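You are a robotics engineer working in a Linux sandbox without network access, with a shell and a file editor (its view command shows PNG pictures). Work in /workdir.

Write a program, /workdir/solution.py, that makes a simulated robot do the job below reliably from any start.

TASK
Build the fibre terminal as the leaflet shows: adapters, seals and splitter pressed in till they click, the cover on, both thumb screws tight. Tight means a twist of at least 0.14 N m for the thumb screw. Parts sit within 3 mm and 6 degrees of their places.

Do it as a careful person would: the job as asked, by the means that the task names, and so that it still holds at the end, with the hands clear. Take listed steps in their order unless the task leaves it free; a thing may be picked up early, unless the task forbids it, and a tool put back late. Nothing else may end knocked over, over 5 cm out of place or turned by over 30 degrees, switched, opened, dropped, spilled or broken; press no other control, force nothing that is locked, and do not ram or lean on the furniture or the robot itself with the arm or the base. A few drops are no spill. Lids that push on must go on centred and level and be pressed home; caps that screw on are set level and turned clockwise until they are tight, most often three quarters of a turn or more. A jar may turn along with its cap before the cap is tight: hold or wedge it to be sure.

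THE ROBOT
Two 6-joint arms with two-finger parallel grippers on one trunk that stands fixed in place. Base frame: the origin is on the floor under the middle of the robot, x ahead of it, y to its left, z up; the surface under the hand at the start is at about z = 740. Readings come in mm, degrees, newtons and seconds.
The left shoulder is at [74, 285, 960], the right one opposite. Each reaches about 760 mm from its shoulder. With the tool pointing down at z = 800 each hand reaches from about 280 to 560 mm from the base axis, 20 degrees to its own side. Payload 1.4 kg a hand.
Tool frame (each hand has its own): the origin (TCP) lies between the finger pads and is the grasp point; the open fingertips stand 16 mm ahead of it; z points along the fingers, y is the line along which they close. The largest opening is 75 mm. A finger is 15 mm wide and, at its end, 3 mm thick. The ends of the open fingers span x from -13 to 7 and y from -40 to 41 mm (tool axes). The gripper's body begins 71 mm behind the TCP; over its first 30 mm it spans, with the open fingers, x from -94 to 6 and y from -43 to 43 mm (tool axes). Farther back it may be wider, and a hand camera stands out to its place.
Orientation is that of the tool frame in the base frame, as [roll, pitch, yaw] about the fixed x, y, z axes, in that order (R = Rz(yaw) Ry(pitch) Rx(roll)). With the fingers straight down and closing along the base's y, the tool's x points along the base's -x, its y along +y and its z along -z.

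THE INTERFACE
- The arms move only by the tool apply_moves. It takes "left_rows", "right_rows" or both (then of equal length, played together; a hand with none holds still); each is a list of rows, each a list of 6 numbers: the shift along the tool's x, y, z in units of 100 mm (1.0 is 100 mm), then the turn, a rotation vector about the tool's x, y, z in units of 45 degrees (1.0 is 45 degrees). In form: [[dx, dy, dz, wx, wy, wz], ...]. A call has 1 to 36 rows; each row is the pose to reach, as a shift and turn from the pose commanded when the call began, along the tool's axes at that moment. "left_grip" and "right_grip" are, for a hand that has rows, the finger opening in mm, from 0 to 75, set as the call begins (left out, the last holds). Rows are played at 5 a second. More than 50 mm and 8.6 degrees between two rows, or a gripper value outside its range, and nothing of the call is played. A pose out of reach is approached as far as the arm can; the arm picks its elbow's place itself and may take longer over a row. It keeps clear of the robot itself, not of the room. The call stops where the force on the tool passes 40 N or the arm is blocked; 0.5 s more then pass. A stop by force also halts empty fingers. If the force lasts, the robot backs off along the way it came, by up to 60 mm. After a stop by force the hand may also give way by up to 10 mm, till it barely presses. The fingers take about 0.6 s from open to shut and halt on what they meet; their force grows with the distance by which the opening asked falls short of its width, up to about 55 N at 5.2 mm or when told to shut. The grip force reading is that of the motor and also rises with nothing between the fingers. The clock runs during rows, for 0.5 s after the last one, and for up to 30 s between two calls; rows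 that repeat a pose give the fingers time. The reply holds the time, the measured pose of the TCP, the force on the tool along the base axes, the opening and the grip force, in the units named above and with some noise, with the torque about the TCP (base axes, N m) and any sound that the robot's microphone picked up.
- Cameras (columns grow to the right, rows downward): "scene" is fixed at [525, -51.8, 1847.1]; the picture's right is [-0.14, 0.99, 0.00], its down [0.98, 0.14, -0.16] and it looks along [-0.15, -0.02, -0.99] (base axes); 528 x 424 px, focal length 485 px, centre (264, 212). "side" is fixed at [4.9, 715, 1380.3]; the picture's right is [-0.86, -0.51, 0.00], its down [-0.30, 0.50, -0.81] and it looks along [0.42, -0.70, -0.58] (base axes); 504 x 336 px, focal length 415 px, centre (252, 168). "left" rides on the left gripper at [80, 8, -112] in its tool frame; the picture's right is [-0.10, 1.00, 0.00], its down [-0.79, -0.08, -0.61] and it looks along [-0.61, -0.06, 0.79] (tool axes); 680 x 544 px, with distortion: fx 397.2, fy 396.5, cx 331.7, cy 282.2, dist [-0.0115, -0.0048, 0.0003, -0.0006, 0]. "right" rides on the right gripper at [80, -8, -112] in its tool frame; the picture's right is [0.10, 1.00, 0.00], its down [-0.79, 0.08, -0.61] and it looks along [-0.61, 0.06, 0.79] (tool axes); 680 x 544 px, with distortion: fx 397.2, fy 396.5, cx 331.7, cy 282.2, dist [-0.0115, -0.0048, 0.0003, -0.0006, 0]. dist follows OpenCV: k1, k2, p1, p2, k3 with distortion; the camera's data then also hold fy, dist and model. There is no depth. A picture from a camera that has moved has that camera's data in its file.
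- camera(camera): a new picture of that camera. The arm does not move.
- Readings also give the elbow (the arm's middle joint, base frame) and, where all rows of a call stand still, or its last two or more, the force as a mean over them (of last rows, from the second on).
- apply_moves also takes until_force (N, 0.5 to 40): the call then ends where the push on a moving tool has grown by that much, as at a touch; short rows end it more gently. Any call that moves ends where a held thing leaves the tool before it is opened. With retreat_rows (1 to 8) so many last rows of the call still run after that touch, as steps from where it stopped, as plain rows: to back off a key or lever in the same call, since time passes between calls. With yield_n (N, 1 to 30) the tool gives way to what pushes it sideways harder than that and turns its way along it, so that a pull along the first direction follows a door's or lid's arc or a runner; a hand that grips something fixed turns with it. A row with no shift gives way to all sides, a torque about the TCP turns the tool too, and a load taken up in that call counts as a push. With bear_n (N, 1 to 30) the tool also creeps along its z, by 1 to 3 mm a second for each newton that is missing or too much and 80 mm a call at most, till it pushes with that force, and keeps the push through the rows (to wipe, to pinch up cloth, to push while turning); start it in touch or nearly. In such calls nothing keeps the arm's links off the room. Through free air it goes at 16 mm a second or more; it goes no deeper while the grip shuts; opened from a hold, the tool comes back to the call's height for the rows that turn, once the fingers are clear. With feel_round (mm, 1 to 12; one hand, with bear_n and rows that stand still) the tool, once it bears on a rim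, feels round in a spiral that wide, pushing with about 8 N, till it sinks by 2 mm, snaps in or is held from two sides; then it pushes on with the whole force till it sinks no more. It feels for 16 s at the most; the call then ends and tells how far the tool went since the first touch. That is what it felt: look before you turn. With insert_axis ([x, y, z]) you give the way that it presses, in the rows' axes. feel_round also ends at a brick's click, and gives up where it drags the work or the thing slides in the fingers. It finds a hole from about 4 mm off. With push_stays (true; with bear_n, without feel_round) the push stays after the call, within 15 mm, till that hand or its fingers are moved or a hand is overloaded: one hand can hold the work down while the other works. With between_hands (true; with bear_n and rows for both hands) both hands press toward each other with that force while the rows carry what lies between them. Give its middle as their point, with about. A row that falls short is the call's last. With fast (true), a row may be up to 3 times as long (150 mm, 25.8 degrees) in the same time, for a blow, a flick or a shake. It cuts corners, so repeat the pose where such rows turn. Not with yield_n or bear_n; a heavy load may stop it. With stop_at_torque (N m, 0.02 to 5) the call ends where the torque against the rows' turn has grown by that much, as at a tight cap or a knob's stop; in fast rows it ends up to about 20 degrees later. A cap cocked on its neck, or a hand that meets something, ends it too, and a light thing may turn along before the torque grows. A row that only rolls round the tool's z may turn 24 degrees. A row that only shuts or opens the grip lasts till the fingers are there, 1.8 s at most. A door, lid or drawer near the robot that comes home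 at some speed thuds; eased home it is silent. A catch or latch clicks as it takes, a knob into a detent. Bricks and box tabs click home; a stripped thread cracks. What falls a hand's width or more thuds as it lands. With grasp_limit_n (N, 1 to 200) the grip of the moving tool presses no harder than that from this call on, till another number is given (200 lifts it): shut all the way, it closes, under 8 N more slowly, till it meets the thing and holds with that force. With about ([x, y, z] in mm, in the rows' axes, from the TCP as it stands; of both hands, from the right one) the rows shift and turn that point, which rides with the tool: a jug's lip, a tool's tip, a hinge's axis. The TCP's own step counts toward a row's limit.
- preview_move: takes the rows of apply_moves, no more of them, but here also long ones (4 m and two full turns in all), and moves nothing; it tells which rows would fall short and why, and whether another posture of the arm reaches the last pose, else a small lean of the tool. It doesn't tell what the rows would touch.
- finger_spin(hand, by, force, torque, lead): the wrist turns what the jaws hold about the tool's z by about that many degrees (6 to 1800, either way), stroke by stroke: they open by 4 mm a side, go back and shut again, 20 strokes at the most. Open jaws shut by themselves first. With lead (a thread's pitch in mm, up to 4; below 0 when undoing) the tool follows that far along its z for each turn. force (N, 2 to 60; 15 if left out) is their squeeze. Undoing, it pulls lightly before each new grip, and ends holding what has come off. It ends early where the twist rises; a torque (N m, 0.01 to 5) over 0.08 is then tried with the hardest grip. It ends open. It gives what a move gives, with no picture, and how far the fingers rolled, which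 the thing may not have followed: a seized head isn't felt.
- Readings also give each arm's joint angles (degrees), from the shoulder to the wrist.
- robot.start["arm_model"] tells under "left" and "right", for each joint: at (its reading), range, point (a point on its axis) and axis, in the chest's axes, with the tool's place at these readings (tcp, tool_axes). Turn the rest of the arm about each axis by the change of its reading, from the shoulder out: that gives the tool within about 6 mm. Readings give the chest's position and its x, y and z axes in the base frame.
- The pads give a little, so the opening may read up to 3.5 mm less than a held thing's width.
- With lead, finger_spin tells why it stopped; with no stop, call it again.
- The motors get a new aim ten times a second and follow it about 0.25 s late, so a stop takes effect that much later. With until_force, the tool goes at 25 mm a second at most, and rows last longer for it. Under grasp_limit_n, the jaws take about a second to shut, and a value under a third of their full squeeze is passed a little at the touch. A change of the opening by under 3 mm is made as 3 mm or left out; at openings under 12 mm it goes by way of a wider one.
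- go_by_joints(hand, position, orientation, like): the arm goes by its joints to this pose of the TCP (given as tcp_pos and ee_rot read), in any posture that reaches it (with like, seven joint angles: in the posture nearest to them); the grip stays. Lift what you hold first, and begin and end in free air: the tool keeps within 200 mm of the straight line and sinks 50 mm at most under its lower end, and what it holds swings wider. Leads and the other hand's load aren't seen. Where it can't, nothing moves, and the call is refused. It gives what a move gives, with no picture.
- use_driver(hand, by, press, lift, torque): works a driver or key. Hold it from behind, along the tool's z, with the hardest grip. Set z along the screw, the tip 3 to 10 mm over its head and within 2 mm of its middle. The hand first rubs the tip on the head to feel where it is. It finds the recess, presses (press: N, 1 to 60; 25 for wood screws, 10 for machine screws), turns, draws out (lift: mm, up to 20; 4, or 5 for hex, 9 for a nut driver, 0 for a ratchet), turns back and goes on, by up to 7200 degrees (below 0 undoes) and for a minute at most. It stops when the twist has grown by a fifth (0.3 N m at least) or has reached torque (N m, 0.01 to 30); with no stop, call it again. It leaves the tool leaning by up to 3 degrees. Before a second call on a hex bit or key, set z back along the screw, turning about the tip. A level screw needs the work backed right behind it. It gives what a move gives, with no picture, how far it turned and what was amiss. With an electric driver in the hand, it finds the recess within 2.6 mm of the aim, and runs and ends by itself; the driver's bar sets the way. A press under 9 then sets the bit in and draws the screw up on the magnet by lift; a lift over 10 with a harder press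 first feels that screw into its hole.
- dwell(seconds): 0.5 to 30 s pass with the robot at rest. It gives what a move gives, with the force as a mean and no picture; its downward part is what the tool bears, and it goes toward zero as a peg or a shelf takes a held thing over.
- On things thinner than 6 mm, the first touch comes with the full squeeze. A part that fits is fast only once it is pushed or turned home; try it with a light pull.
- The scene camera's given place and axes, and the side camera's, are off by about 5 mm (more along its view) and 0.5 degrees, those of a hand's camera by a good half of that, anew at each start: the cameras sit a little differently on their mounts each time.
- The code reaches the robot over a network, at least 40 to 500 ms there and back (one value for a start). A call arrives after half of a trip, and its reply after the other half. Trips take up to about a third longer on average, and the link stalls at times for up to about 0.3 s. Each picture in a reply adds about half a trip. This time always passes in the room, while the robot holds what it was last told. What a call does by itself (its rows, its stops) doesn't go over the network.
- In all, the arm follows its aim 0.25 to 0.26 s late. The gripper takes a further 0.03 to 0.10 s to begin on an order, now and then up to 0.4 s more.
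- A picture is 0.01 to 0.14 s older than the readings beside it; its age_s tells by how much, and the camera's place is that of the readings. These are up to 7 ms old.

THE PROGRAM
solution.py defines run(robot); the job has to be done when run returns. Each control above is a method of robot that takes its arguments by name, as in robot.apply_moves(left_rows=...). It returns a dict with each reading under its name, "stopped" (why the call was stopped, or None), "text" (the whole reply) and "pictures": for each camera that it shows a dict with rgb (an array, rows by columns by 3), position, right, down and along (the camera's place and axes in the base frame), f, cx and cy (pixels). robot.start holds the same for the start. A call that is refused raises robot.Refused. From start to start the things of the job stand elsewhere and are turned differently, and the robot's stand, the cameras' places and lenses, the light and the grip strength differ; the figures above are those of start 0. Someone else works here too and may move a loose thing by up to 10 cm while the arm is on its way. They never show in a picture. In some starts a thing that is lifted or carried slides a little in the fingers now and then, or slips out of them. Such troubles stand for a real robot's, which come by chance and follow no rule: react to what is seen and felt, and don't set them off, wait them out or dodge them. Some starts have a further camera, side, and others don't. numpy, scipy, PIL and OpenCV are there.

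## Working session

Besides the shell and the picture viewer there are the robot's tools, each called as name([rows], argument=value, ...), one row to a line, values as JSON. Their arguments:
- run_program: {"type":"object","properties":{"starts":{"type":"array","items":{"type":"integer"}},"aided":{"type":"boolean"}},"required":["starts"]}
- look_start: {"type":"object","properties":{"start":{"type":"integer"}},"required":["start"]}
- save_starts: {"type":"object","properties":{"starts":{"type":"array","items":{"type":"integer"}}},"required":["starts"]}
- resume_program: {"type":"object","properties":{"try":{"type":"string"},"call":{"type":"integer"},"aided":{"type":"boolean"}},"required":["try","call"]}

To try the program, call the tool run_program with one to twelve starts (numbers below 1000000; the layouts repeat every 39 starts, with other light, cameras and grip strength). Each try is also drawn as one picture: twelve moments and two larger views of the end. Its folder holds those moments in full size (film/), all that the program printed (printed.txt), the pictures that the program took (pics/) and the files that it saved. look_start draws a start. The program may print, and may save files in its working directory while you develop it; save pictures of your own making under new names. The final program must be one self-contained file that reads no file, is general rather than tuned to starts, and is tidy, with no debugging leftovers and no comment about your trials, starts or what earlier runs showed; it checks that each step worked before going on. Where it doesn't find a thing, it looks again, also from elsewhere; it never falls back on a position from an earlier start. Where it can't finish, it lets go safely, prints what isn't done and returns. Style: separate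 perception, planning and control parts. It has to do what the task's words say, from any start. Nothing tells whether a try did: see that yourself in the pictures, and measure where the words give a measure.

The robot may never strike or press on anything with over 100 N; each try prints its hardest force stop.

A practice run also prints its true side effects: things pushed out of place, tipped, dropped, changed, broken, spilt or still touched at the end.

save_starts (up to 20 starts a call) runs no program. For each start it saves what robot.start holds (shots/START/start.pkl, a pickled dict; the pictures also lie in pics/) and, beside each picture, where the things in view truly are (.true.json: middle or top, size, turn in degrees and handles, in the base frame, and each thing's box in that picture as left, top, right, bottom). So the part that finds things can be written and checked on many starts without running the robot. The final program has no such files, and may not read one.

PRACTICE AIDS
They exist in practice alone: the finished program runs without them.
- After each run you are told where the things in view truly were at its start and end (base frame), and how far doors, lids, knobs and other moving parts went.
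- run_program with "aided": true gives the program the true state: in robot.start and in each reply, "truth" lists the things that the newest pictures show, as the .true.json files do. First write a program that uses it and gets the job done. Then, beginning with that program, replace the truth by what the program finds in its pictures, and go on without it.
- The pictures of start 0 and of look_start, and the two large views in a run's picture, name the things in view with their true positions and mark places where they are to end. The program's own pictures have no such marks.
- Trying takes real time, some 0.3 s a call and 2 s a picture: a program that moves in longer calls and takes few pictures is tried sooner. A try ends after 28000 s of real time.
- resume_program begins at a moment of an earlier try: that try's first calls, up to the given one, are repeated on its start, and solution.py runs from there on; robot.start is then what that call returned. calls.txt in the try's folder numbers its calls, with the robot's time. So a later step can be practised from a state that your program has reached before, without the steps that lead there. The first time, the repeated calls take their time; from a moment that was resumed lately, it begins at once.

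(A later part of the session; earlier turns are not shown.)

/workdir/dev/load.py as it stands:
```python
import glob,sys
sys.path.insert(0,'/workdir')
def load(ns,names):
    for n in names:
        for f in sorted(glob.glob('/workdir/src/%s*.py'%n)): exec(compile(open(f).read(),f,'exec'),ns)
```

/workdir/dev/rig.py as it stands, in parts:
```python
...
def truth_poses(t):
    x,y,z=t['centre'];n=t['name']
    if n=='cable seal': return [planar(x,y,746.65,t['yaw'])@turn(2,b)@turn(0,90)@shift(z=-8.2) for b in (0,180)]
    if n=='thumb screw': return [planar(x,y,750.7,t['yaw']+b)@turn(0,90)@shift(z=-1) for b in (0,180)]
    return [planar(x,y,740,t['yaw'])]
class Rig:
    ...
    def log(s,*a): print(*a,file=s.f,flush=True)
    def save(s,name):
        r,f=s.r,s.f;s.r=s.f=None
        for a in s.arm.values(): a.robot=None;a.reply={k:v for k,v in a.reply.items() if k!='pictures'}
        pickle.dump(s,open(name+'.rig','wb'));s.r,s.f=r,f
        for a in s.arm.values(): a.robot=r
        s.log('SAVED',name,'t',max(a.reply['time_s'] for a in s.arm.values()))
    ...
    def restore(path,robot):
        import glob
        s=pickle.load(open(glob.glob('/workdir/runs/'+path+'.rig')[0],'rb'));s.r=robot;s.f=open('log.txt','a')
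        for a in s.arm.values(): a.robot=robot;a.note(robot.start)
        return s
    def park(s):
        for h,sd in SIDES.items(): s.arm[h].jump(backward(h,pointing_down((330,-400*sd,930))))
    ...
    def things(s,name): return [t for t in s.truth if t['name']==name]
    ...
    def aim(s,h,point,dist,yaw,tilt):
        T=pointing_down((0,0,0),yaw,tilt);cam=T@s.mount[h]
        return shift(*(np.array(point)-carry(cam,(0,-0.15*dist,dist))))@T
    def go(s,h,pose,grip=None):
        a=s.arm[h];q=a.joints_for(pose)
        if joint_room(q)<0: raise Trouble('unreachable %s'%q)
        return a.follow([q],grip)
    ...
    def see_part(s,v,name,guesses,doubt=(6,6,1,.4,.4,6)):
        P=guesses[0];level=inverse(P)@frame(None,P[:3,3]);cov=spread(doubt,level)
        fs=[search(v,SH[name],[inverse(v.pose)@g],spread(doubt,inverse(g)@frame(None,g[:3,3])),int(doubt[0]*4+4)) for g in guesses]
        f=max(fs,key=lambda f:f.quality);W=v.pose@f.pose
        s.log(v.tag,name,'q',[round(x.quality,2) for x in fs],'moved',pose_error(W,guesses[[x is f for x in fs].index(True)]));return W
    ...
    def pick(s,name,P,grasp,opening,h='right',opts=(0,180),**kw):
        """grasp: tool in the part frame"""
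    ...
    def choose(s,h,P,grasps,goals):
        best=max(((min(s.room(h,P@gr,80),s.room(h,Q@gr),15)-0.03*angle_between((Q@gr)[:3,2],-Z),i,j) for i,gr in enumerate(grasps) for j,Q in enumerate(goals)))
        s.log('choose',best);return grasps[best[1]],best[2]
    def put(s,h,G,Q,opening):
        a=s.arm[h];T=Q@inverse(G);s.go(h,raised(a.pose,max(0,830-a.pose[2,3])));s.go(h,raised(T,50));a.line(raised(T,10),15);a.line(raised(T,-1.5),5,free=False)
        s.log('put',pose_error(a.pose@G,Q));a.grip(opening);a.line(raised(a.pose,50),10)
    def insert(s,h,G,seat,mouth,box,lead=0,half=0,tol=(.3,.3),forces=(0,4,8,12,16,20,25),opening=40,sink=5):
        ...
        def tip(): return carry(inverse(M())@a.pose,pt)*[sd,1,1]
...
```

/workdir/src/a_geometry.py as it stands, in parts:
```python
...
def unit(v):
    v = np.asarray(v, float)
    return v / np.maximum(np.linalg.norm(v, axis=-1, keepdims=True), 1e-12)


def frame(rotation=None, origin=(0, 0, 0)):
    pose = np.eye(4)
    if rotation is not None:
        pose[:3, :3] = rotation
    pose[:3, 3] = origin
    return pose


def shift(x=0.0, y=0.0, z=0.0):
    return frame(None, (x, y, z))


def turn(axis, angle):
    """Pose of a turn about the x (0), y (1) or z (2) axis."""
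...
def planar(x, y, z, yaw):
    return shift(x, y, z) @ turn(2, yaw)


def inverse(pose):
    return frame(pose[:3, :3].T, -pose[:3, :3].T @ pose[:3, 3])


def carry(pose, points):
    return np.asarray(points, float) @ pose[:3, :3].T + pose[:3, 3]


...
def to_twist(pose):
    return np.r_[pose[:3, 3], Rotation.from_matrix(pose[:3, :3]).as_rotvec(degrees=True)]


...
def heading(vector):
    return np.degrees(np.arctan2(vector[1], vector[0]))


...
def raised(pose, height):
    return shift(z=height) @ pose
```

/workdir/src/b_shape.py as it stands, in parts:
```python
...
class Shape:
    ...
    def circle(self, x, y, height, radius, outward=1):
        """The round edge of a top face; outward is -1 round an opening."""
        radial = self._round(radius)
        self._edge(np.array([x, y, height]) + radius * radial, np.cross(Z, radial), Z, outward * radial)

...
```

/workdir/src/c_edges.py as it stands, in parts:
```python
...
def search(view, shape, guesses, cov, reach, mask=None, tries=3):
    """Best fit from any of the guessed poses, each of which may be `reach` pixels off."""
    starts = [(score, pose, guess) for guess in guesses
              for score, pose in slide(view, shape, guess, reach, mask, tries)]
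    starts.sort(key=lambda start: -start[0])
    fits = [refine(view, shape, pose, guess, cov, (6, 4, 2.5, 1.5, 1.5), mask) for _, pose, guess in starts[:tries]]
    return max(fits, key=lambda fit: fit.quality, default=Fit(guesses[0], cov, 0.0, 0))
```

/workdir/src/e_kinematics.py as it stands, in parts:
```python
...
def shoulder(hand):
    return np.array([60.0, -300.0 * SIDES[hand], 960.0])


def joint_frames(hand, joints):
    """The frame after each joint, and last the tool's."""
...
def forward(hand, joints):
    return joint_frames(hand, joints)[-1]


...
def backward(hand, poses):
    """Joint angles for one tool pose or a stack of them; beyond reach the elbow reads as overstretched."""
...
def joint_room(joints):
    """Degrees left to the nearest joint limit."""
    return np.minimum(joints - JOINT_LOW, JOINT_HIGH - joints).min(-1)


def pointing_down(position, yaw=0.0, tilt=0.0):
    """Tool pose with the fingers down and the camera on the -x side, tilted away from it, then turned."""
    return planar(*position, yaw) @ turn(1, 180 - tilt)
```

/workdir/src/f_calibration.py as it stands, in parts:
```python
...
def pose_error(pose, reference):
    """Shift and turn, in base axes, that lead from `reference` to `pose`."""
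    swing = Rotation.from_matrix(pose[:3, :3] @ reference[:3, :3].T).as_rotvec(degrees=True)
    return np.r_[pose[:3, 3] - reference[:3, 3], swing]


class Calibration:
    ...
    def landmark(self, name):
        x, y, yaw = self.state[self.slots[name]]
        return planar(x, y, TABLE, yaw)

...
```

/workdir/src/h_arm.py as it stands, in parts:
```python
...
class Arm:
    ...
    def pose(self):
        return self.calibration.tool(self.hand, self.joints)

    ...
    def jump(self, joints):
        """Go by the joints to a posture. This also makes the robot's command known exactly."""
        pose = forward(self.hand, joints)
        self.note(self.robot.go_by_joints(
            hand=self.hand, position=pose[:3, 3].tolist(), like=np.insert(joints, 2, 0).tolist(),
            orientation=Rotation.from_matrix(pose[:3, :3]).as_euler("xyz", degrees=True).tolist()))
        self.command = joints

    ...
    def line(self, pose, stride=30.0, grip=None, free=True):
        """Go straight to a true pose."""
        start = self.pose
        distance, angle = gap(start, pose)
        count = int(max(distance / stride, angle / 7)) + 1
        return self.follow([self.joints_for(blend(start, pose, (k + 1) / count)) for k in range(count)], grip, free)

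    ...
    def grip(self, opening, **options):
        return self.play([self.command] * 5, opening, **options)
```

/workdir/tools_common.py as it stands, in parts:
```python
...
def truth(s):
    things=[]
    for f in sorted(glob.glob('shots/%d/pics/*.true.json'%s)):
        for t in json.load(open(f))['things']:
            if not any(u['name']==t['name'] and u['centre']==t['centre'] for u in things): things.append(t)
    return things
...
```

```bash
cd /workdir && grep -n "reach" runs/022_start12/log.txt | cut -c1-600; ls runs/022_start12/film; sed -n 90,106p runs/022_start12/calls.txt; head -3 runs/022_start12/calls.txt; python3 -c "
from tools_common import *
for s in (0,12):
  for t in truth(s): print(s,t['name'],t['centre'],t.get('size'),t.get('yaw'),t.get('tilt'))
"
```

```text
51:lifted t 150.0 F [-0.5  0.5  0.4] T [0.02, -0.03, 0.05] w 0.0 42.3 cmd-q [0. 0. 0. 0. 0. 0.]  {'left hand out of reach, approached as far as the arm can': "row 1 (row 1: the arm would meet the robot's body; short by 11.0 mm and 6.0 degrees)", "left joints allow a turn about the tool's z of": [0.0, -180.0]}
00_0s.png
01_17s.png
02_29s.png
03_47s.png
04_58s.png
05_74s.png
06_85s.png
07_100s.png
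08_112s.png
09_134s.png
10_149s.png
11_175s.png
90 116.0 s apply_moves
91 117.5 s apply_moves
92 118.8 s apply_moves
93 119.9 s apply_moves
94 121.2 s apply_moves
95 122.5 s apply_moves
96 124.0 s apply_moves
97 126.1 s apply_moves
98 128.0 s apply_moves
99 130.0 s apply_moves
100 130.2 s camera
101 131.5 s apply_moves
102 133.8 s apply_moves
103 133.9 s camera
104 135.2 s apply_moves
105 138.3 s apply_moves
106 139.3 s apply_moves
1 1.6 s go_by_joints
2 3.0 s go_by_joints
3 3.1 s camera
0 terminal case [476.0, -23.0, 758.0] [190.0, 140.0, 37.0] 175.0 0
0 slack spool [583.0, -327.0, 749.0] [43.0, 43.0, 18.0] 158.0 0
0 desiccant capsule [274.0, -118.0, 749.0] [20.0, 20.0, 18.0] -65.0 0
0 splice deck [279.0, 275.0, 746.0] [164.0, 52.0, 12.0] 86.0 0
0 terminal cover [506.0, 254.0, 757.0] [190.0, 140.0, 35.0] -104.0 0
0 flanged adapter [299.0, -274.0, 745.0] [22.0, 27.0, 10.0] 168.0 0
0 flanged adapter [522.0, -203.0, 745.0] [22.0, 27.0, 10.0] -5.0 0
0 flanged adapter [566.0, -261.0, 745.0] [22.0, 27.0, 10.0] -109.0 0
0 flanged adapter [353.0, -139.0, 745.0] [22.0, 27.0, 10.0] -11.0 0
0 cable seal [381.0, -417.0, 746.0] [22.0, 13.0, 16.0] -51.0 90
0 cable seal [443.0, -137.0, 746.0] [22.0, 13.0, 16.0] 3.0 90
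0 splitter cassette [445.0, -207.0, 748.0] [70.0, 22.0, 16.0] -162.0 0
0 thumb screw [342.0, -215.0, 750.0] [22.0, 21.0, 30.0] 26.0 90
0 thumb screw [314.0, 42.0, 750.0] [22.0, 21.0, 30.0] 162.0 90
0 screw holder [280.0, -40.0, 749.0] [90.0, 32.0, 19.0] -90.0 0
12 terminal case [425.0, 37.0, 758.0] [190.0, 140.0, 37.0] -95.0 0
12 slack spool [566.0, -94.0, 749.0] [43.0, 43.0, 18.0] 178.0 0
12 desiccant capsule [453.0, -148.0, 749.0] [20.0, 20.0, 18.0] -147.0 0
12 splice deck [301.0, 242.0, 746.0] [164.0, 52.0, 12.0] -90.0 0
12 terminal cover [476.0, 303.0, 757.0] [190.0, 140.0, 35.0] 0.0 0
12 flanged adapter [492.0, -355.0, 745.0] [22.0, 27.0, 10.0] 98.0 0
12 flanged adapter [252.0, -175.0, 745.0] [22.0, 27.0, 10.0] -89.0 0
12 flanged adapter [300.0, -251.0, 745.0] [22.0, 27.0, 10.0] 66.0 0
12 flanged adapter [355.0, -128.0, 745.0] [22.0, 27.0, 10.0] -98.0 0
12 cable seal [340.0, -341.0, 746.0] [22.0, 13.0, 16.0] -86.0 90
12 cable seal [371.0, -197.0, 746.0] [22.0, 13.0, 16.0] -87.0 90
12 splitter cassette [423.0, -367.0, 748.0] [70.0, 22.0, 16.0] 165.0 0
12 thumb screw [279.0, 102.0, 750.0] [22.0, 21.0, 30.0] -55.0 90
12 thumb screw [240.0, 222.0, 750.0] [22.0, 21.0, 30.0] -20.0 90
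12 screw holder [280.0, 10.0, 749.0] [90.0, 32.0, 19.0] -90.0 0
```

View /workdir/runs/022_start12/film.png

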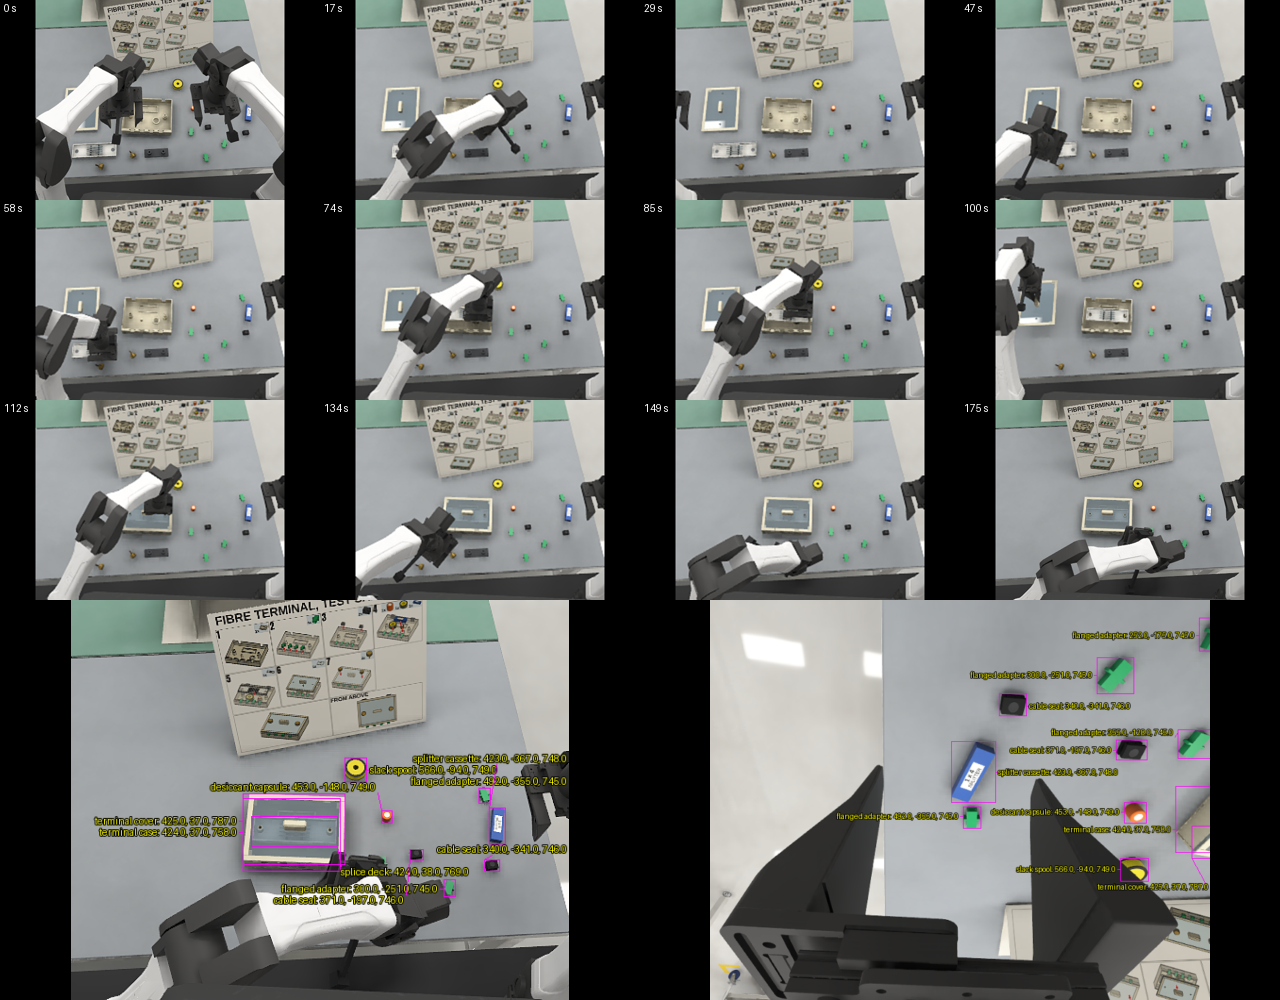

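```bash
cd /workdir && cat tmp/l1.py; python3 - <<'E'
from tools_common import *
for s in range(39):
    T=truth(s);c=[t for t in T if t['name']=='terminal case'][0];h=[t for t in T if t['name']=='screw holder'];cv=[t for t in T if t['name']=='terminal cover'];d=[t for t in T if t['name']=='splice deck']
    f=lambda t:'%4d %4d %4d'%(t[0]['centre'][0],t[0]['centre'][1],t[0]['yaw']) if t else '  -'
    print('%2d'%s,'case',f([c]),'| hold',f(h),'| cov',f(cv),'| deck',f(d),'| n',len(T))
E
```

```text
import sys; sys.path.insert(0,'/workdir')
from tools_common import *
COL={'terminal case':(90,140,160),'flanged adapter':(0,160,0),'cable seal':(0,0,0),'thumb screw':(0,120,200),'splitter cassette':(220,60,0),'desiccant capsule':(0,80,255),'slack spool':(0,210,230),'splice deck':(170,170,170),'terminal cover':(200,160,120),'screw holder':(90,0,90),'leaflet':(200,200,255)}
ims=[];S=0.3
for s in range(39):
    im=np.full((int(700*S),int(1060*S),3),255,np.uint8);P=lambda x,y:(int((530-y)*S),int((860-x)*S))
    for y in (300,-300):
        for r,c in ((520,(200,220,200)),(640,(230,230,230))): cv2.circle(im,P(60,y),int(r*S),c,1)
    for t in truth(s):
        if t['name'] not in COL: continue
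        a=np.radians(t['yaw']);R=np.array([[np.cos(a),-np.sin(a)],[np.sin(a),np.cos(a)]]);l,w=np.array(t['size'][:2])/2
        pts=np.array([P(*(R@p+t['centre'][:2])) for p in ([-l,-w],[l,-w],[l,w],[-l,w])]);cv2.fillConvexPoly(im,pts,COL[t['name']])
        if t['name']=='terminal case': cv2.line(im,tuple(pts[0]),tuple(pts[1]),(0,160,0),2)
        if t['name']=='screw holder': cv2.line(im,P(t['centre'][0]-70,530),P(t['centre'][0]-70,-530),(150,150,150),1)
    cv2.putText(im,str(s),(3,14),0,0.5,(0,0,255));cv2.rectangle(im,(0,0),(im.shape[1]-1,im.shape[0]-1),(0,0,0));ims.append(im)
cv2.imwrite('tmp/a.png',montage(ims,6))
 0 case  476  -23  175 | hold  280  -40  -90 | cov  506  254 -104 | deck  279  275   86 | n 15
 1 case  454  -74  -88 | hold  330  -40  -90 | cov  549  207 -102 | deck  362  172   43 | n 15
 2 case  568   54  -69 | hold  330   10  -90 | cov  552  316 -179 | deck  386  316   68 | n 15
 3 case  481   90   81 | hold  330   60  -90 | cov  525  329  -93 | deck  345  443   99 | n 15
 4 case  488   -7  102 | hold  330  -40  -90 | cov  528  247   88 | deck  371  274   86 | n 15
 5 case  602   91   -4 | hold  430   60  -90 | cov  633  295  -36 | deck  459  331  -83 | n 15
 6 case  569    3  -98 | hold  380  -40  -90 | cov  477  352  -96 | deck  354  214  -91 | n 15
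 7 case  497  -76  -93 | hold  330  -90  -90 | cov  541  259   95 | deck  374  123   64 | n 15
 8 case  630  -15   94 | hold  430   10  -90 | cov  650  258  -76 | deck  434  344 -105 | n 15
 9 case  511  -66  177 | hold  361  -18  -90 | cov  517  185 -111 | deck  353  178   73 | n 15
10 case  540  -40  -90 | hold  380  -40  -90 | cov  575  214 -169 | deck  350  201 -101 | n 15
11 case  556  121  -71 | hold  397  118 -108 | cov  584  369 -167 | deck  403  339   71 | n 15
12 case  425   37  -95 | hold  280   10  -90 | cov  476  303    0 | deck  301  242  -90 | n 15
13 case  494  -93  143 | hold  330  -40  -90 | cov  516  282  -36 | deck  336  184   85 | n 15
14 case  448  -94  -90 | hold  280  -90  -90 | cov  477  144   -4 | deck  322  117   99 | n 15
15 case  585   38   97 | hold  430  -40  -90 | cov  649  278  -77 | deck  453  257   49 | n 15
16 case  530  -39  -73 | hold  330   10  -90 | cov  505  343  164 | deck  319  276   91 | n 15
17 case  490  -40  -90 | hold  330  -40  -90 | cov  531  217  -95 | deck  382  184   99 | n 15
18 case  429  -33  -91 | hold  309 -145 -110 | cov  443  231  -85 | deck  289  241  -87 | n 16
19 case  477   53 -174 | hold  280  -40  -90 | cov  540  281   10 | deck  310  321  -69 | n 16
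20 case  504   46 -179 | hold  330   60  -90 | cov  471  324  -62 | deck  316  367   89 | n 16
21 case  527 -114   82 | hold  330  -40  -90 | cov  524  177   12 | deck  346  231 -102 | n 15
22 case  497  -57  -93 | hold  330  -40  -90 | cov  525  246  -72 | deck  354  255 -100 | n 15
23 case  572   38 -175 | hold  380   10  -90 | cov  527  308  -85 | deck  379  242   71 | n 15
24 case  505  -92  -82 | hold  380  -90  -90 | cov  575  164  -76 | deck  416  184  102 | n 16
25 case  620  -26  -90 | hold  430  -40  -90 | cov  716  241   80 | deck  477  161   82 | n 15
26 case  506   64  113 | hold  330   10  -90 | cov  594  327   91 | deck  419  353  112 | n 15
27 case  567  -75  -79 | hold  380  -90  -90 | cov  581  247   50 | deck  372  219   64 | n 15
28 case  584   28  -47 | hold  380   60  -90 | cov  619  309   77 | deck  414  410  -74 | n 15
29 case  545  -46 -144 | hold  380  -40  -90 | cov  563  251  -84 | deck  416  251  -95 | n 15
30 case  471  108 -175 | hold  330  110  -90 | cov  549  337   97 | deck  383  382  -86 | n 16
31 case  527  -88   -9 | hold  330  -40  -90 | cov  535  140   62 | deck  347  237 -123 | n 15
32 case  605  -57   92 | hold  380  -40  -90 | cov  570  349   -6 | deck  389  224 -101 | n 15
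33 case  475  -26 -173 | hold  280  -90  -90 | cov  479  260  122 | deck  305  115  -88 | n 16
34 case  491  -78  -11 | hold  330  -90  -90 | cov  469  244 -175 | deck  436   92    3 | n 15
35 case  609   13   53 | hold  430   10  -90 | cov  633  244  177 | deck  450  278 -112 | n 15
36 case  495   85  -96 | hold  330   60  -90 | cov  602  391 -167 | deck  410  293  112 | n 15
37 case  523  -20  -80 | hold  330  -40  -90 | cov  506  321  -68 | deck  307  168  -77 | n 15
38 case  513  -50 -179 | hold  330   10  -90 | cov  708  278  171 | deck  397  321 -127 | n 15
```

```bash
cd /workdir && python3 tmp/l1.py && python3 -c "
import cv2; im=cv2.imread('tmp/a.png'); print(im.shape)"
```

```text
(1470, 1908, 3)
```

View /workdir/tmp/a.png

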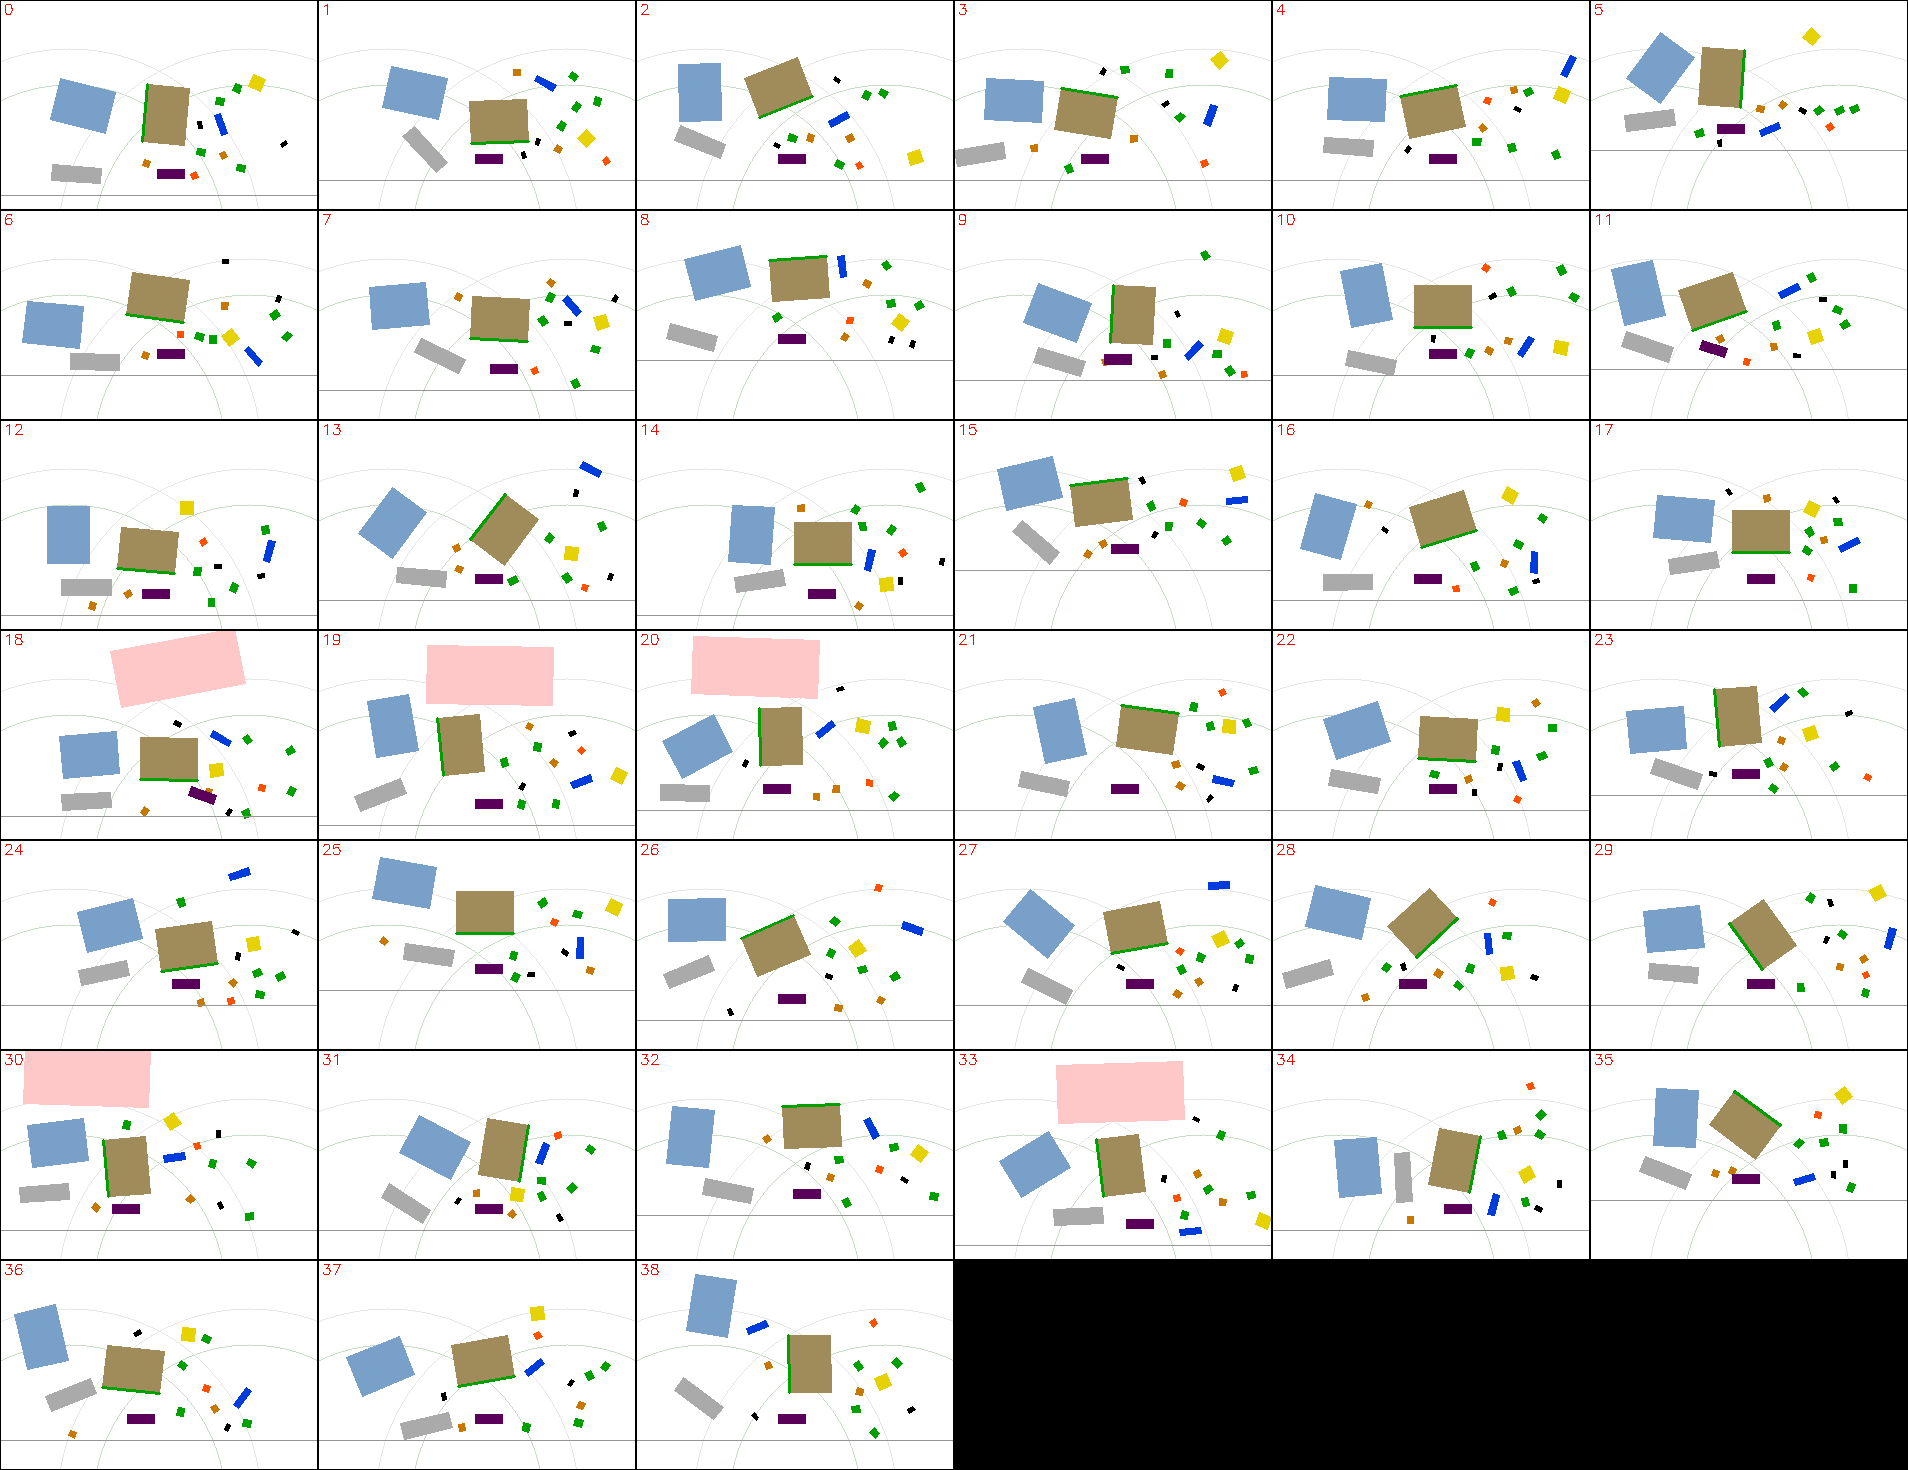

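```bash
cd /workdir
cat > solution.py <<'E'
import sys,traceback; sys.path.insert(0,'/workdir/dev')
from rig import *
def run(robot):
    g=Rig(robot);g.park();rng=np.random.default_rng(int(os.getcwd().split('start')[-1].split('_')[0]));out=[]
    h='right';a=g.arm[h];a.jump(backward(h,pointing_down((420,-200,900))));S=inverse(forward(h,a.command));t0=time.time()
    while len(out)<900:
        d=rng.uniform(-180,180);T=shift(rng.uniform(170,450),rng.uniform(-480,200),rng.uniform(755,920))@turn(2,d)@turn(1,-rng.uniform(0,60))@turn(2,-d)@pointing_down((0,0,0),rng.uniform(-180,180))
        q=backward(h,T)
        if joint_room(q)<3: continue
        Q=np.linspace(a.command,q,9)[1:]
        rows=[(to_twist(S@forward(h,x))/[100,100,100,45,45,45]).tolist() for x in Q]
        try: o=robot.preview_move(right_rows=rows);txt=o['text']
        except Exception as e: txt='REFUSED '+str(e)
        out.append((Q,txt))
        if len(out)%50==0: pickle.dump(out,open('prev.pkl','wb'))
        if time.time()-t0>420: break
    pickle.dump(out,open('prev.pkl','wb'));g.log(len(out),time.time()-t0,o)
E
```

```text
(no output)
```

run_program(starts=[0,12])

```text
start 0: the program ran to its end; ended at 401 s after 903 calls; force stops 0; side effects: none; picture: runs/023_start0/film.png
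truly, at the start (base frame, mm): terminal case middle [476.0, -23.0, 758.0], turned 175.0 degrees; slack spool middle [583.0, -327.0, 749.0], turned 158.0 degrees; desiccant capsule middle [274.0, -118.0, 749.0], turned -65.0 degrees; splice deck middle [279.0, 275.0, 746.0], turned 86.0 degrees; terminal cover middle [506.0, 254.0, 757.0], turned -104.0 degrees; flanged adapter middle [299.0, -274.0, 745.0], turned 168.0 degrees; flanged adapter middle [522.0, -203.0, 745.0], turned -5.0 degrees; flanged adapter middle [566.0, -261.0, 745.0], turned -109.0 degrees; flanged adapter middle [353.0, -139.0, 745.0], turned -11.0 degrees; cable seal middle [381.0, -417.0, 746.0], turned -51.0 degrees; cable seal middle [443.0, -137.0, 746.0], turned 3.0 degrees; splitter cassette middle [445.0, -207.0, 748.0], turned -162.0 degrees; thumb screw middle [342.0, -215.0, 750.0], turned 26.0 degrees; thumb screw middle [314.0, 42.0, 750.0], turned 162.0 degrees; screw holder middle [280.0, -40.0, 749.0], turned -90.0 degrees
truly, at the end (base frame, mm): terminal case middle [476.0, -23.0, 758.0], turned 175.0 degrees; slack spool middle [583.0, -327.0, 749.0], turned 158.0 degrees; desiccant capsule middle [274.0, -118.0, 749.0], turned -65.0 degrees; splice deck middle [279.0, 275.0, 746.0], turned 86.0 degrees; terminal cover middle [506.0, 254.0, 757.0], turned -104.0 degrees; flanged adapter middle [299.0, -274.0, 745.0], turned 168.0 degrees; flanged adapter middle [522.0, -203.0, 745.0], turned -5.0 degrees; flanged adapter middle [566.0, -261.0, 745.0], turned -109.0 degrees; flanged adapter middle [353.0, -139.0, 745.0], turned -11.0 degrees; cable seal middle [381.0, -417.0, 746.0], turned -51.0 degrees; cable seal middle [443.0, -137.0, 746.0], turned 3.0 degrees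; splitter cassette middle [445.0, -207.0, 748.0], turned -162.0 degrees; thumb screw middle [342.0, -215.0, 750.0], turned 26.0 degrees; thumb screw middle [314.0, 42.0, 750.0], turned 162.0 degrees; screw holder middle [280.0, -40.0, 749.0], turned -90.0 degrees; leaflet middle [747.0, -7.0, 873.0], turned -86.0 degrees

start 12: the program ran to its end; ended at 172 s after 903 calls; force stops 0; side effects: none; picture: runs/023_start12/film.png
truly, at the start (base frame, mm): terminal case middle [425.0, 37.0, 758.0], turned -95.0 degrees; slack spool middle [566.0, -94.0, 749.0], turned 178.0 degrees; desiccant capsule middle [453.0, -148.0, 749.0], turned -147.0 degrees; splice deck middle [301.0, 242.0, 746.0], turned -90.0 degrees; terminal cover middle [476.0, 303.0, 757.0], turned 0.0 degrees; flanged adapter middle [492.0, -355.0, 745.0], turned 98.0 degrees; flanged adapter middle [252.0, -175.0, 745.0], turned -89.0 degrees; flanged adapter middle [300.0, -251.0, 745.0], turned 66.0 degrees; flanged adapter middle [355.0, -128.0, 745.0], turned -98.0 degrees; cable seal middle [340.0, -341.0, 746.0], turned -86.0 degrees; cable seal middle [371.0, -197.0, 746.0], turned -87.0 degrees; splitter cassette middle [423.0, -367.0, 748.0], turned 165.0 degrees; thumb screw middle [279.0, 102.0, 750.0], turned -55.0 degrees; thumb screw middle [240.0, 222.0, 750.0], turned -20.0 degrees; screw holder middle [280.0, 10.0, 749.0], turned -90.0 degrees
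truly, at the end (base frame, mm): terminal case middle [425.0, 37.0, 758.0], turned -95.0 degrees; slack spool middle [566.0, -94.0, 749.0], turned 178.0 degrees; desiccant capsule middle [453.0, -148.0, 749.0], turned -147.0 degrees; splice deck middle [301.0, 242.0, 746.0], turned -90.0 degrees; terminal cover middle [476.0, 303.0, 757.0], turned 0.0 degrees; flanged adapter middle [492.0, -355.0, 745.0], turned 98.0 degrees; flanged adapter middle [252.0, -175.0, 745.0], turned -89.0 degrees; flanged adapter middle [300.0, -251.0, 745.0], turned 66.0 degrees; flanged adapter middle [355.0, -128.0, 745.0], turned -98.0 degrees; cable seal middle [340.0, -341.0, 746.0], turned -86.0 degrees; cable seal middle [371.0, -197.0, 746.0], turned -87.0 degrees; splitter cassette middle [423.0, -367.0, 748.0], turned 165.0 degrees; thumb screw middle [279.0, 102.0, 750.0], turned -55.0 degrees; thumb screw middle [240.0, 222.0, 750.0], turned -20.0 degrees; screw holder middle [280.0, 10.0, 749.0], turned -90.0 degrees; leaflet middle [742.0, -37.0, 873.0], turned -81.0 degrees
```

```bash
cd /workdir && python3 - <<'E'
import pickle,re,collections
D=pickle.load(open('runs/023_start0/prev.pkl','rb'))+pickle.load(open('runs/023_start12/prev.pkl','rb'))
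c=collections.Counter(re.sub(r'-?\d+\.?\d*','N',t)[:330] for _,t in D)
for k,v in c.most_common(9): print(v,repr(k))
print([t for _,t in D if 'body' in t][0])
E
```

```text
1626 'every row is in reach'
64 "right hand would fall short: row N (row N: the arm would meet the robot's body; short by N mm and N degrees; no clear posture reaches the last pose from here; it does with the tool turned by [N, N, N] degrees about the base axes)"
46 "right hand would fall short: row N (row N: the arm would meet the robot's body; short by N mm and N degrees; no clear posture reaches the last pose from here)"
28 "right hand would fall short: row N, N (row N: the arm would meet the robot's body; short by N mm and N degrees; no clear posture reaches the last pose from here)"
14 "right hand would fall short: row N, N (row N: the arm would meet the robot's body; short by N mm and N degrees; no clear posture reaches the last pose from here; it does with the tool turned by [N, N, N] degrees about the base axes)"
10 "right hand would fall short: row N, N, N (row N: the arm would meet the robot's body; short by N mm and N degrees; no clear posture reaches the last pose from here)"
4 'right hand would fall short: row N (row N: joint N at its end (N is at the shoulder); short by N mm and N degrees; another posture of the arm reaches the last pose)'
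3 'right hand would fall short: row N (row N: joint N at its end (N is at the shoulder); short by N mm and N degrees; no clear posture reaches the last pose from here; it does with the tool turned by [N, N, N] degrees about the base axes)'
2 'right hand would fall short: row N (row N: the arm would meet the other arm; short by N mm and N degrees; no clear posture reaches the last pose from here; it does with the tool turned by [N, N, N] degrees about the base axes)'
right hand would fall short: row 8 (row 8: the arm would meet the robot's body; short by 34.0 mm and 18.0 degrees; no clear posture reaches the last pose from here; it does with the tool turned by [-1.0, 30.0, 2.0] degrees about the base axes)
```

```bash
cd /workdir && cat > tmp/b1.py <<'E'
import pickle,re,collections,sys
sys.path.insert(0,'/workdir/dev')
from load import load; load(globals(),['a_','e_'])
np.set_printoptions(linewidth=200,suppress=True,precision=1)
D=pickle.load(open('runs/023_start0/prev.pkl','rb'))+pickle.load(open('runs/023_start12/prev.pkl','rb'))
Q=[];L=[]
for q,t in D:
    if 'every row' in t: Q+=[q[-1],q[-2]];L+=[0,0]
    elif 'body' in t:
        k=int(re.search(r'row (\d)',t).group(1))-1;Q+=[q[k],q[k-1]];L+=[1,0]
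Q=np.array(Q);L=np.array(L)
names=['elbow','wrist1','wrist2','tcp','cam','bodyL','bodyR','flange']
def pts(q):
    F=joint_frames('right',q);T=F[-1]
    return np.array([F[2][:3,3],F[3][:3,3],F[4][:3,3],T[:3,3],carry(T,(80,-8,-112)),carry(T,(-94,43,-85)),carry(T,(-94,-43,-85)),carry(T,(-44,0,-130))])
P=np.array([pts(q) for q in Q]);pickle.dump((Q,L,P),open('tmp/self.pkl','wb'))
import cv2
ims=[]
for view in (0,1):
    im=np.full((420,900,3),255,np.uint8)
    for lab in (0,1):
        for p in P[L==lab]:
            k=np.argmin(p[1:,0])+1;x,y,z=p[k]
            c=[(200,200,200),(0,0,255)][lab] if lab==0 or k<3 else ((255,0,0) if k==4 else (0,160,0))
            cv2.circle(im,(int(450-y*0.9) if view==0 else int((z-650)*1.8),int(400-x*1.2)),2,c,-1)
    for x in (0,100,200,300): cv2.line(im,(0,int(400-x*1.2)),(900,int(400-x*1.2)),(0,0,0));cv2.putText(im,str(x),(0,int(398-x*1.2)),0,.4,(0,0,0))
    for v in (range(-400,401,100) if view==0 else range(700,1101,100)): u=int(450-v*.9) if view==0 else int((v-650)*1.8);cv2.line(im,(u,0),(u,420),(0,0,0));cv2.putText(im,str(v),(u,415),0,.4,(0,0,0))
    ims.append(im)
cv2.imwrite('tmp/a.png',np.vstack(ims))
E
python3 tmp/b1.py
```

```text
(no output)
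```

View /workdir/tmp/a.png

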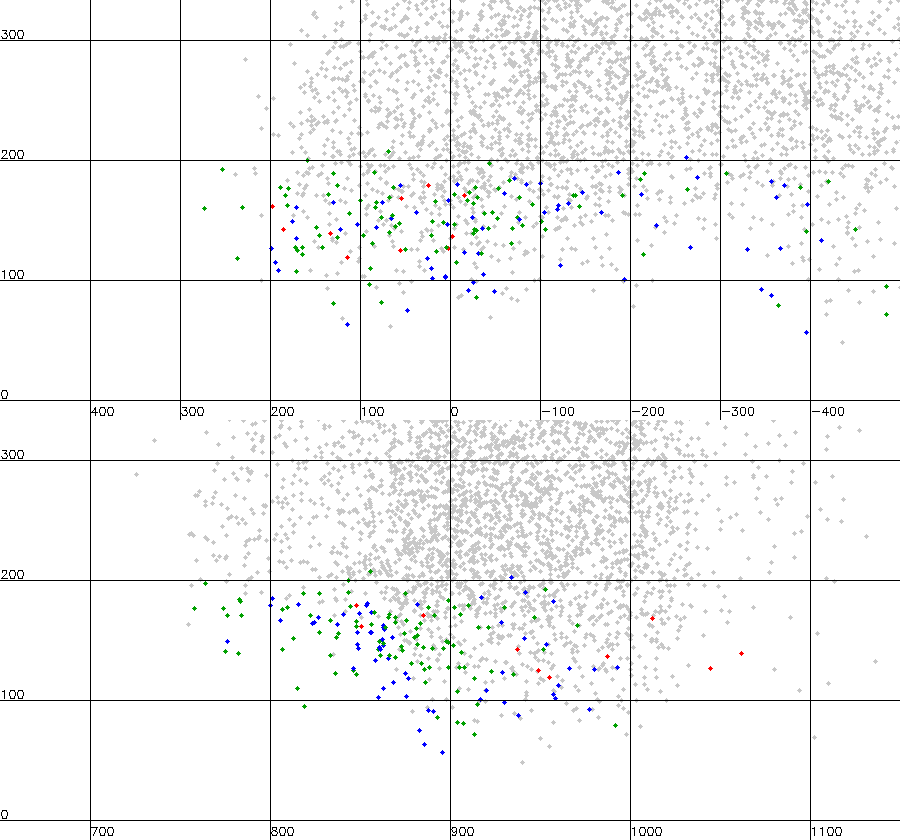

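```bash
cd /workdir && cat > tmp/b2.py <<'E'
import pickle,sys
sys.path.insert(0,'/workdir/dev')
from load import load; load(globals(),['a_','e_'])
np.set_printoptions(linewidth=200,suppress=True,precision=0)
Q,L,P=pickle.load(open('tmp/self.pkl','rb'))
names=['elbow','wrist1','wrist2','tcp','cam','bodyL','bodyR','flange']
m=P[:,1:,0].min(1)
for i in np.argsort(-m*L)[:22]:
    k=np.argmin(P[i,1:,0])+1;print(names[k],P[i,k],'q',Q[i],'w2',P[i,2],'cam',P[i,4],'tcp',P[i,3])
for t in range(150,215,10): print(t,((m>t)&(L==1)).sum(),((m<t)&(L==0)).sum())
E
python3 tmp/b2.py
```

```text
bodyL [207.  69. 856.] q [ 59.  38. 104.  46.  84. -18.] w2 [251.  15. 935.] cam [ 221. -110.  894.] tcp [213. -39. 776.]
cam [ 202. -263.  934.] q [ 43.   7. 139.  38.  92. -30.] w2 [ 231. -138.  980.] cam [ 202. -263.  934.] tcp [ 216. -192.  817.]
tcp [200. 159. 844.] q [ 56.  56.  70.  63.  47. 106.] w2 [320.  80. 938.] cam [234. 178. 976.] tcp [200. 159. 844.]
tcp [197. -44. 764.] q [ 47.  36. 115.  49.  78. 113.] w2 [276. -65. 915.] cam [204.  41. 872.] tcp [197. -44. 764.]
bodyL [192. 253. 953.] q [ 68.  65.  38.  69.  67. -21.] w2 [ 256.  185. 1001.] cam [243.  80. 915.] tcp [203. 187. 837.]
tcp [190.  84. 843.] q [ 48.  39. 112.  26.  37. 101.] w2 [300. -31. 909.] cam [221.  58. 975.] tcp [190.  84. 843.]
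cam [ 190. -188.  942.] q [ 56.  18. 125.  43.  97. -14.] w2 [223. -62. 980.] cam [ 190. -188.  942.] tcp [ 215. -127.  821.]
tcp [ 189. -307.  828.] q [ -3.  14. 136.  59. 104.  71.] w2 [ 284. -312.  971.] cam [ 209. -210.  924.] tcp [ 189. -307.  828.]
bodyL [189. 130. 875.] q [ 69.  44.  86.  58. 101. -12.] w2 [212.  91. 970.] cam [208. -41. 939.] tcp [228.  17. 816.]
tcp [ 189. -216.  819.] q [ 37.  48. 109.  74.  96.   8.] w2 [ 308. -115.  890.] cam [ 209. -184.  951.] tcp [ 189. -216.  819.]
cam [ 185. -275.  917.] q [ 34.  47. 132.  48. 130.  -6.] w2 [ 243. -175.  846.] cam [ 185. -275.  917.] tcp [ 205. -335.  795.]
cam [185. -72. 801.] q [ 50.  26. 138. -20. 103.  34.] w2 [253. -66. 918.] cam [185. -72. 801.] tcp [307. -23. 760.]
tcp [ 184. -211.  783.] q [ 32.  58. 105.  74.  78. -37.] w2 [ 324. -133.  846.] cam [ 267. -249.  887.] tcp [ 184. -211.  783.]
bodyL [183. -66. 899.] q [ 42.  15. 137.  30.  70. -51.] w2 [ 246. -130.  953.] cam [ 242. -237.  869.] tcp [ 204. -134.  786.]
tcp [ 182. -421.  784.] q [-10.  40. 129.  52. 112. -62.] w2 [ 305. -345.  877.] cam [ 238. -460.  904.] tcp [ 182. -421.  784.]
cam [ 182. -357.  957.] q [-48.  25. 132.  52.  66.  19.] w2 [ 224. -483.  931.] cam [ 182. -357.  957.] tcp [ 212. -350.  823.]
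cam [ 181. -101.  854.] q [ 46.  29. 123.  19.  95.  31.] w2 [288. -66. 929.] cam [ 181. -101.  854.] tcp [274. -68. 758.]
cam [180. -85. 816.] q [ 48.  37. 115.  63. 132.  97.] w2 [264. -75. 921.] cam [180. -85. 816.] tcp [ 267. -189.  793.]
cam [180.  -8. 882.] q [64. 55. 78. 56. 85. 11.] w2 [255. 100. 915.] cam [180.  -8. 882.] tcp [205.  48. 758.]
bodyL [179. 125. 910.] q [ 64.  31. 116.   7.  69.  -9.] w2 [220.  35. 944.] cam [191. -42. 837.] tcp [186.  84. 783.]
cam [179.  55. 853.] q [ 63.  40.  96.  16. 100.  34.] w2 [256.  90. 960.] cam [179.  55. 853.] tcp [280. 128. 794.]
wrist2 [179.  23. 848.] q [ 70.  50. 109.  36. 143. -53.] w2 [179.  23. 848.] cam [261. -61. 915.] tcp [308. -72. 786.]
150 81 189
160 66 250
170 42 322
180 17 435
190 5 541
200 2 670
210 0 818
```

```bash
cd /workdir
cat >> dev/rig.py <<'E'
def trunk(h,q):
    F=joint_frames(h,q);return min(F[3][0,3],F[4][0,3],carry(F[-1],[(0,0,0),(80,0,-112),(-94,43,-85),(-94,-43,-85)])[:,0].min())
def _room(s,h,T,up=50):
    q=backward(h,T);r=min(joint_room(q),joint_room(backward(h,raised(T,up))))
    return r if r<0 else min(r,trunk(h,q)-195)
Rig.room=_room
E
cat > solution.py <<'E'
import sys,traceback; sys.path.insert(0,'/workdir/dev')
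from rig import *
def run(robot):
    h='left';g=Rig.restore('022_start12/s1',robot);a=g.arm[h];C=lambda:g.cal.landmark('case');N='thumb screw'
    def fresh(N,c):
        g.go(h,raised(a.pose,max(0,850-a.pose[2,3])));g.go(h,g.aim(h,c,260,heading(np.array(c)-shoulder(h)),-5),45);v=g.view(h,'fresh')
        return g.see_part(v,N,truth_poses(min([u for u in v.truth if u['name']==N],key=lambda u:np.linalg.norm(np.array(u['centre'])-c))))
    def grasps(P,als,depth):
        n=P[2,:3].copy();n[2]=0;n=unit(n);out=[]
        for al in als:
            for o in (1,-1):
                d=-(np.cos(np.radians(al))*n+np.sin(np.radians(al))*Z);yy=np.cross(n,Z)*o
                out.append(frame(np.column_stack([np.cross(yy,d),yy,d]),np.array([0,0,10.2])+d*(depth-16)))
        return out
    def fetch():
        P=fresh(N,g.things(N)[0]['centre']);rad=90-0
        # lay it so that the shank points away from the shoulder
        goals=[planar(470,330,P[2,3],-heading(-P[:3,2])+y)@frame(P[:3,:3]) for y in (0,20,-20,40,-40,60,-60)]
        gr,j=g.choose(h,P,grasps(P,(0,15,-15,25,-25),6),goals)
        G=g.pick(N,P,gr,36,h,opts=(0,));g.put(h,G,goals[j],36);return goals[j]
    def start(Q,x):
        P=fresh(N,Q[:3,3]);g.log('rolled',pose_error(P,Q))
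        grs=[q for q in grasps(P,(40,),4) if (P@q)[2,0]<0];seats=[shift(x,0,40)@turn(2,y) for y in range(0,360,15)]
        seats=[q for q in seats if (q@grs[0])[0,2]*x<20]
        gr,j=g.choose(h,P,grs,[C()@q for q in seats]);g.log('pick',backward(h,P@gr),'place',backward(h,C()@seats[j]@gr),'dir in case',(seats[j]@gr)[:3,2])
        G=g.pick(N,P,gr,38,h,opts=(0,));pt=carry(G,(0,0,-14));M=C()@seats[j]@shift(z=2.6);T=M@shift(z=14)@inverse(G);tip=lambda:carry(inverse(M)@a.pose,pt)
        g.go(h,raised(a.pose,70));g.go(h,raised(T,70));a.line(raised(T,12),12);g.view(h,'hover');a.line(raised(T,4),8);g.log(a.aim(pt,M,(.3,.3)),tip());g.view(h,'aimed')
        a.dip(pt,tip()[2]+5);g.log('dip',tip(),a.force)
        for d in (-8,-14,-20): a.line(raised(T,d),4,free=False);g.log('down',d,tip(),a.force,a.reply.get('heard'))
        g.view(h,'down');a.grip(34);a.line(a.pose@shift(z=-40),10);v=g.view(h,'left');g.log([t for t in v.truth if t['name'] in (N,'terminal cover')])
    try: start(fetch(),-68)
    except Exception: g.log(traceback.format_exc()[-400:])
    g.save('screw')
E
```

```text
(no output)
```

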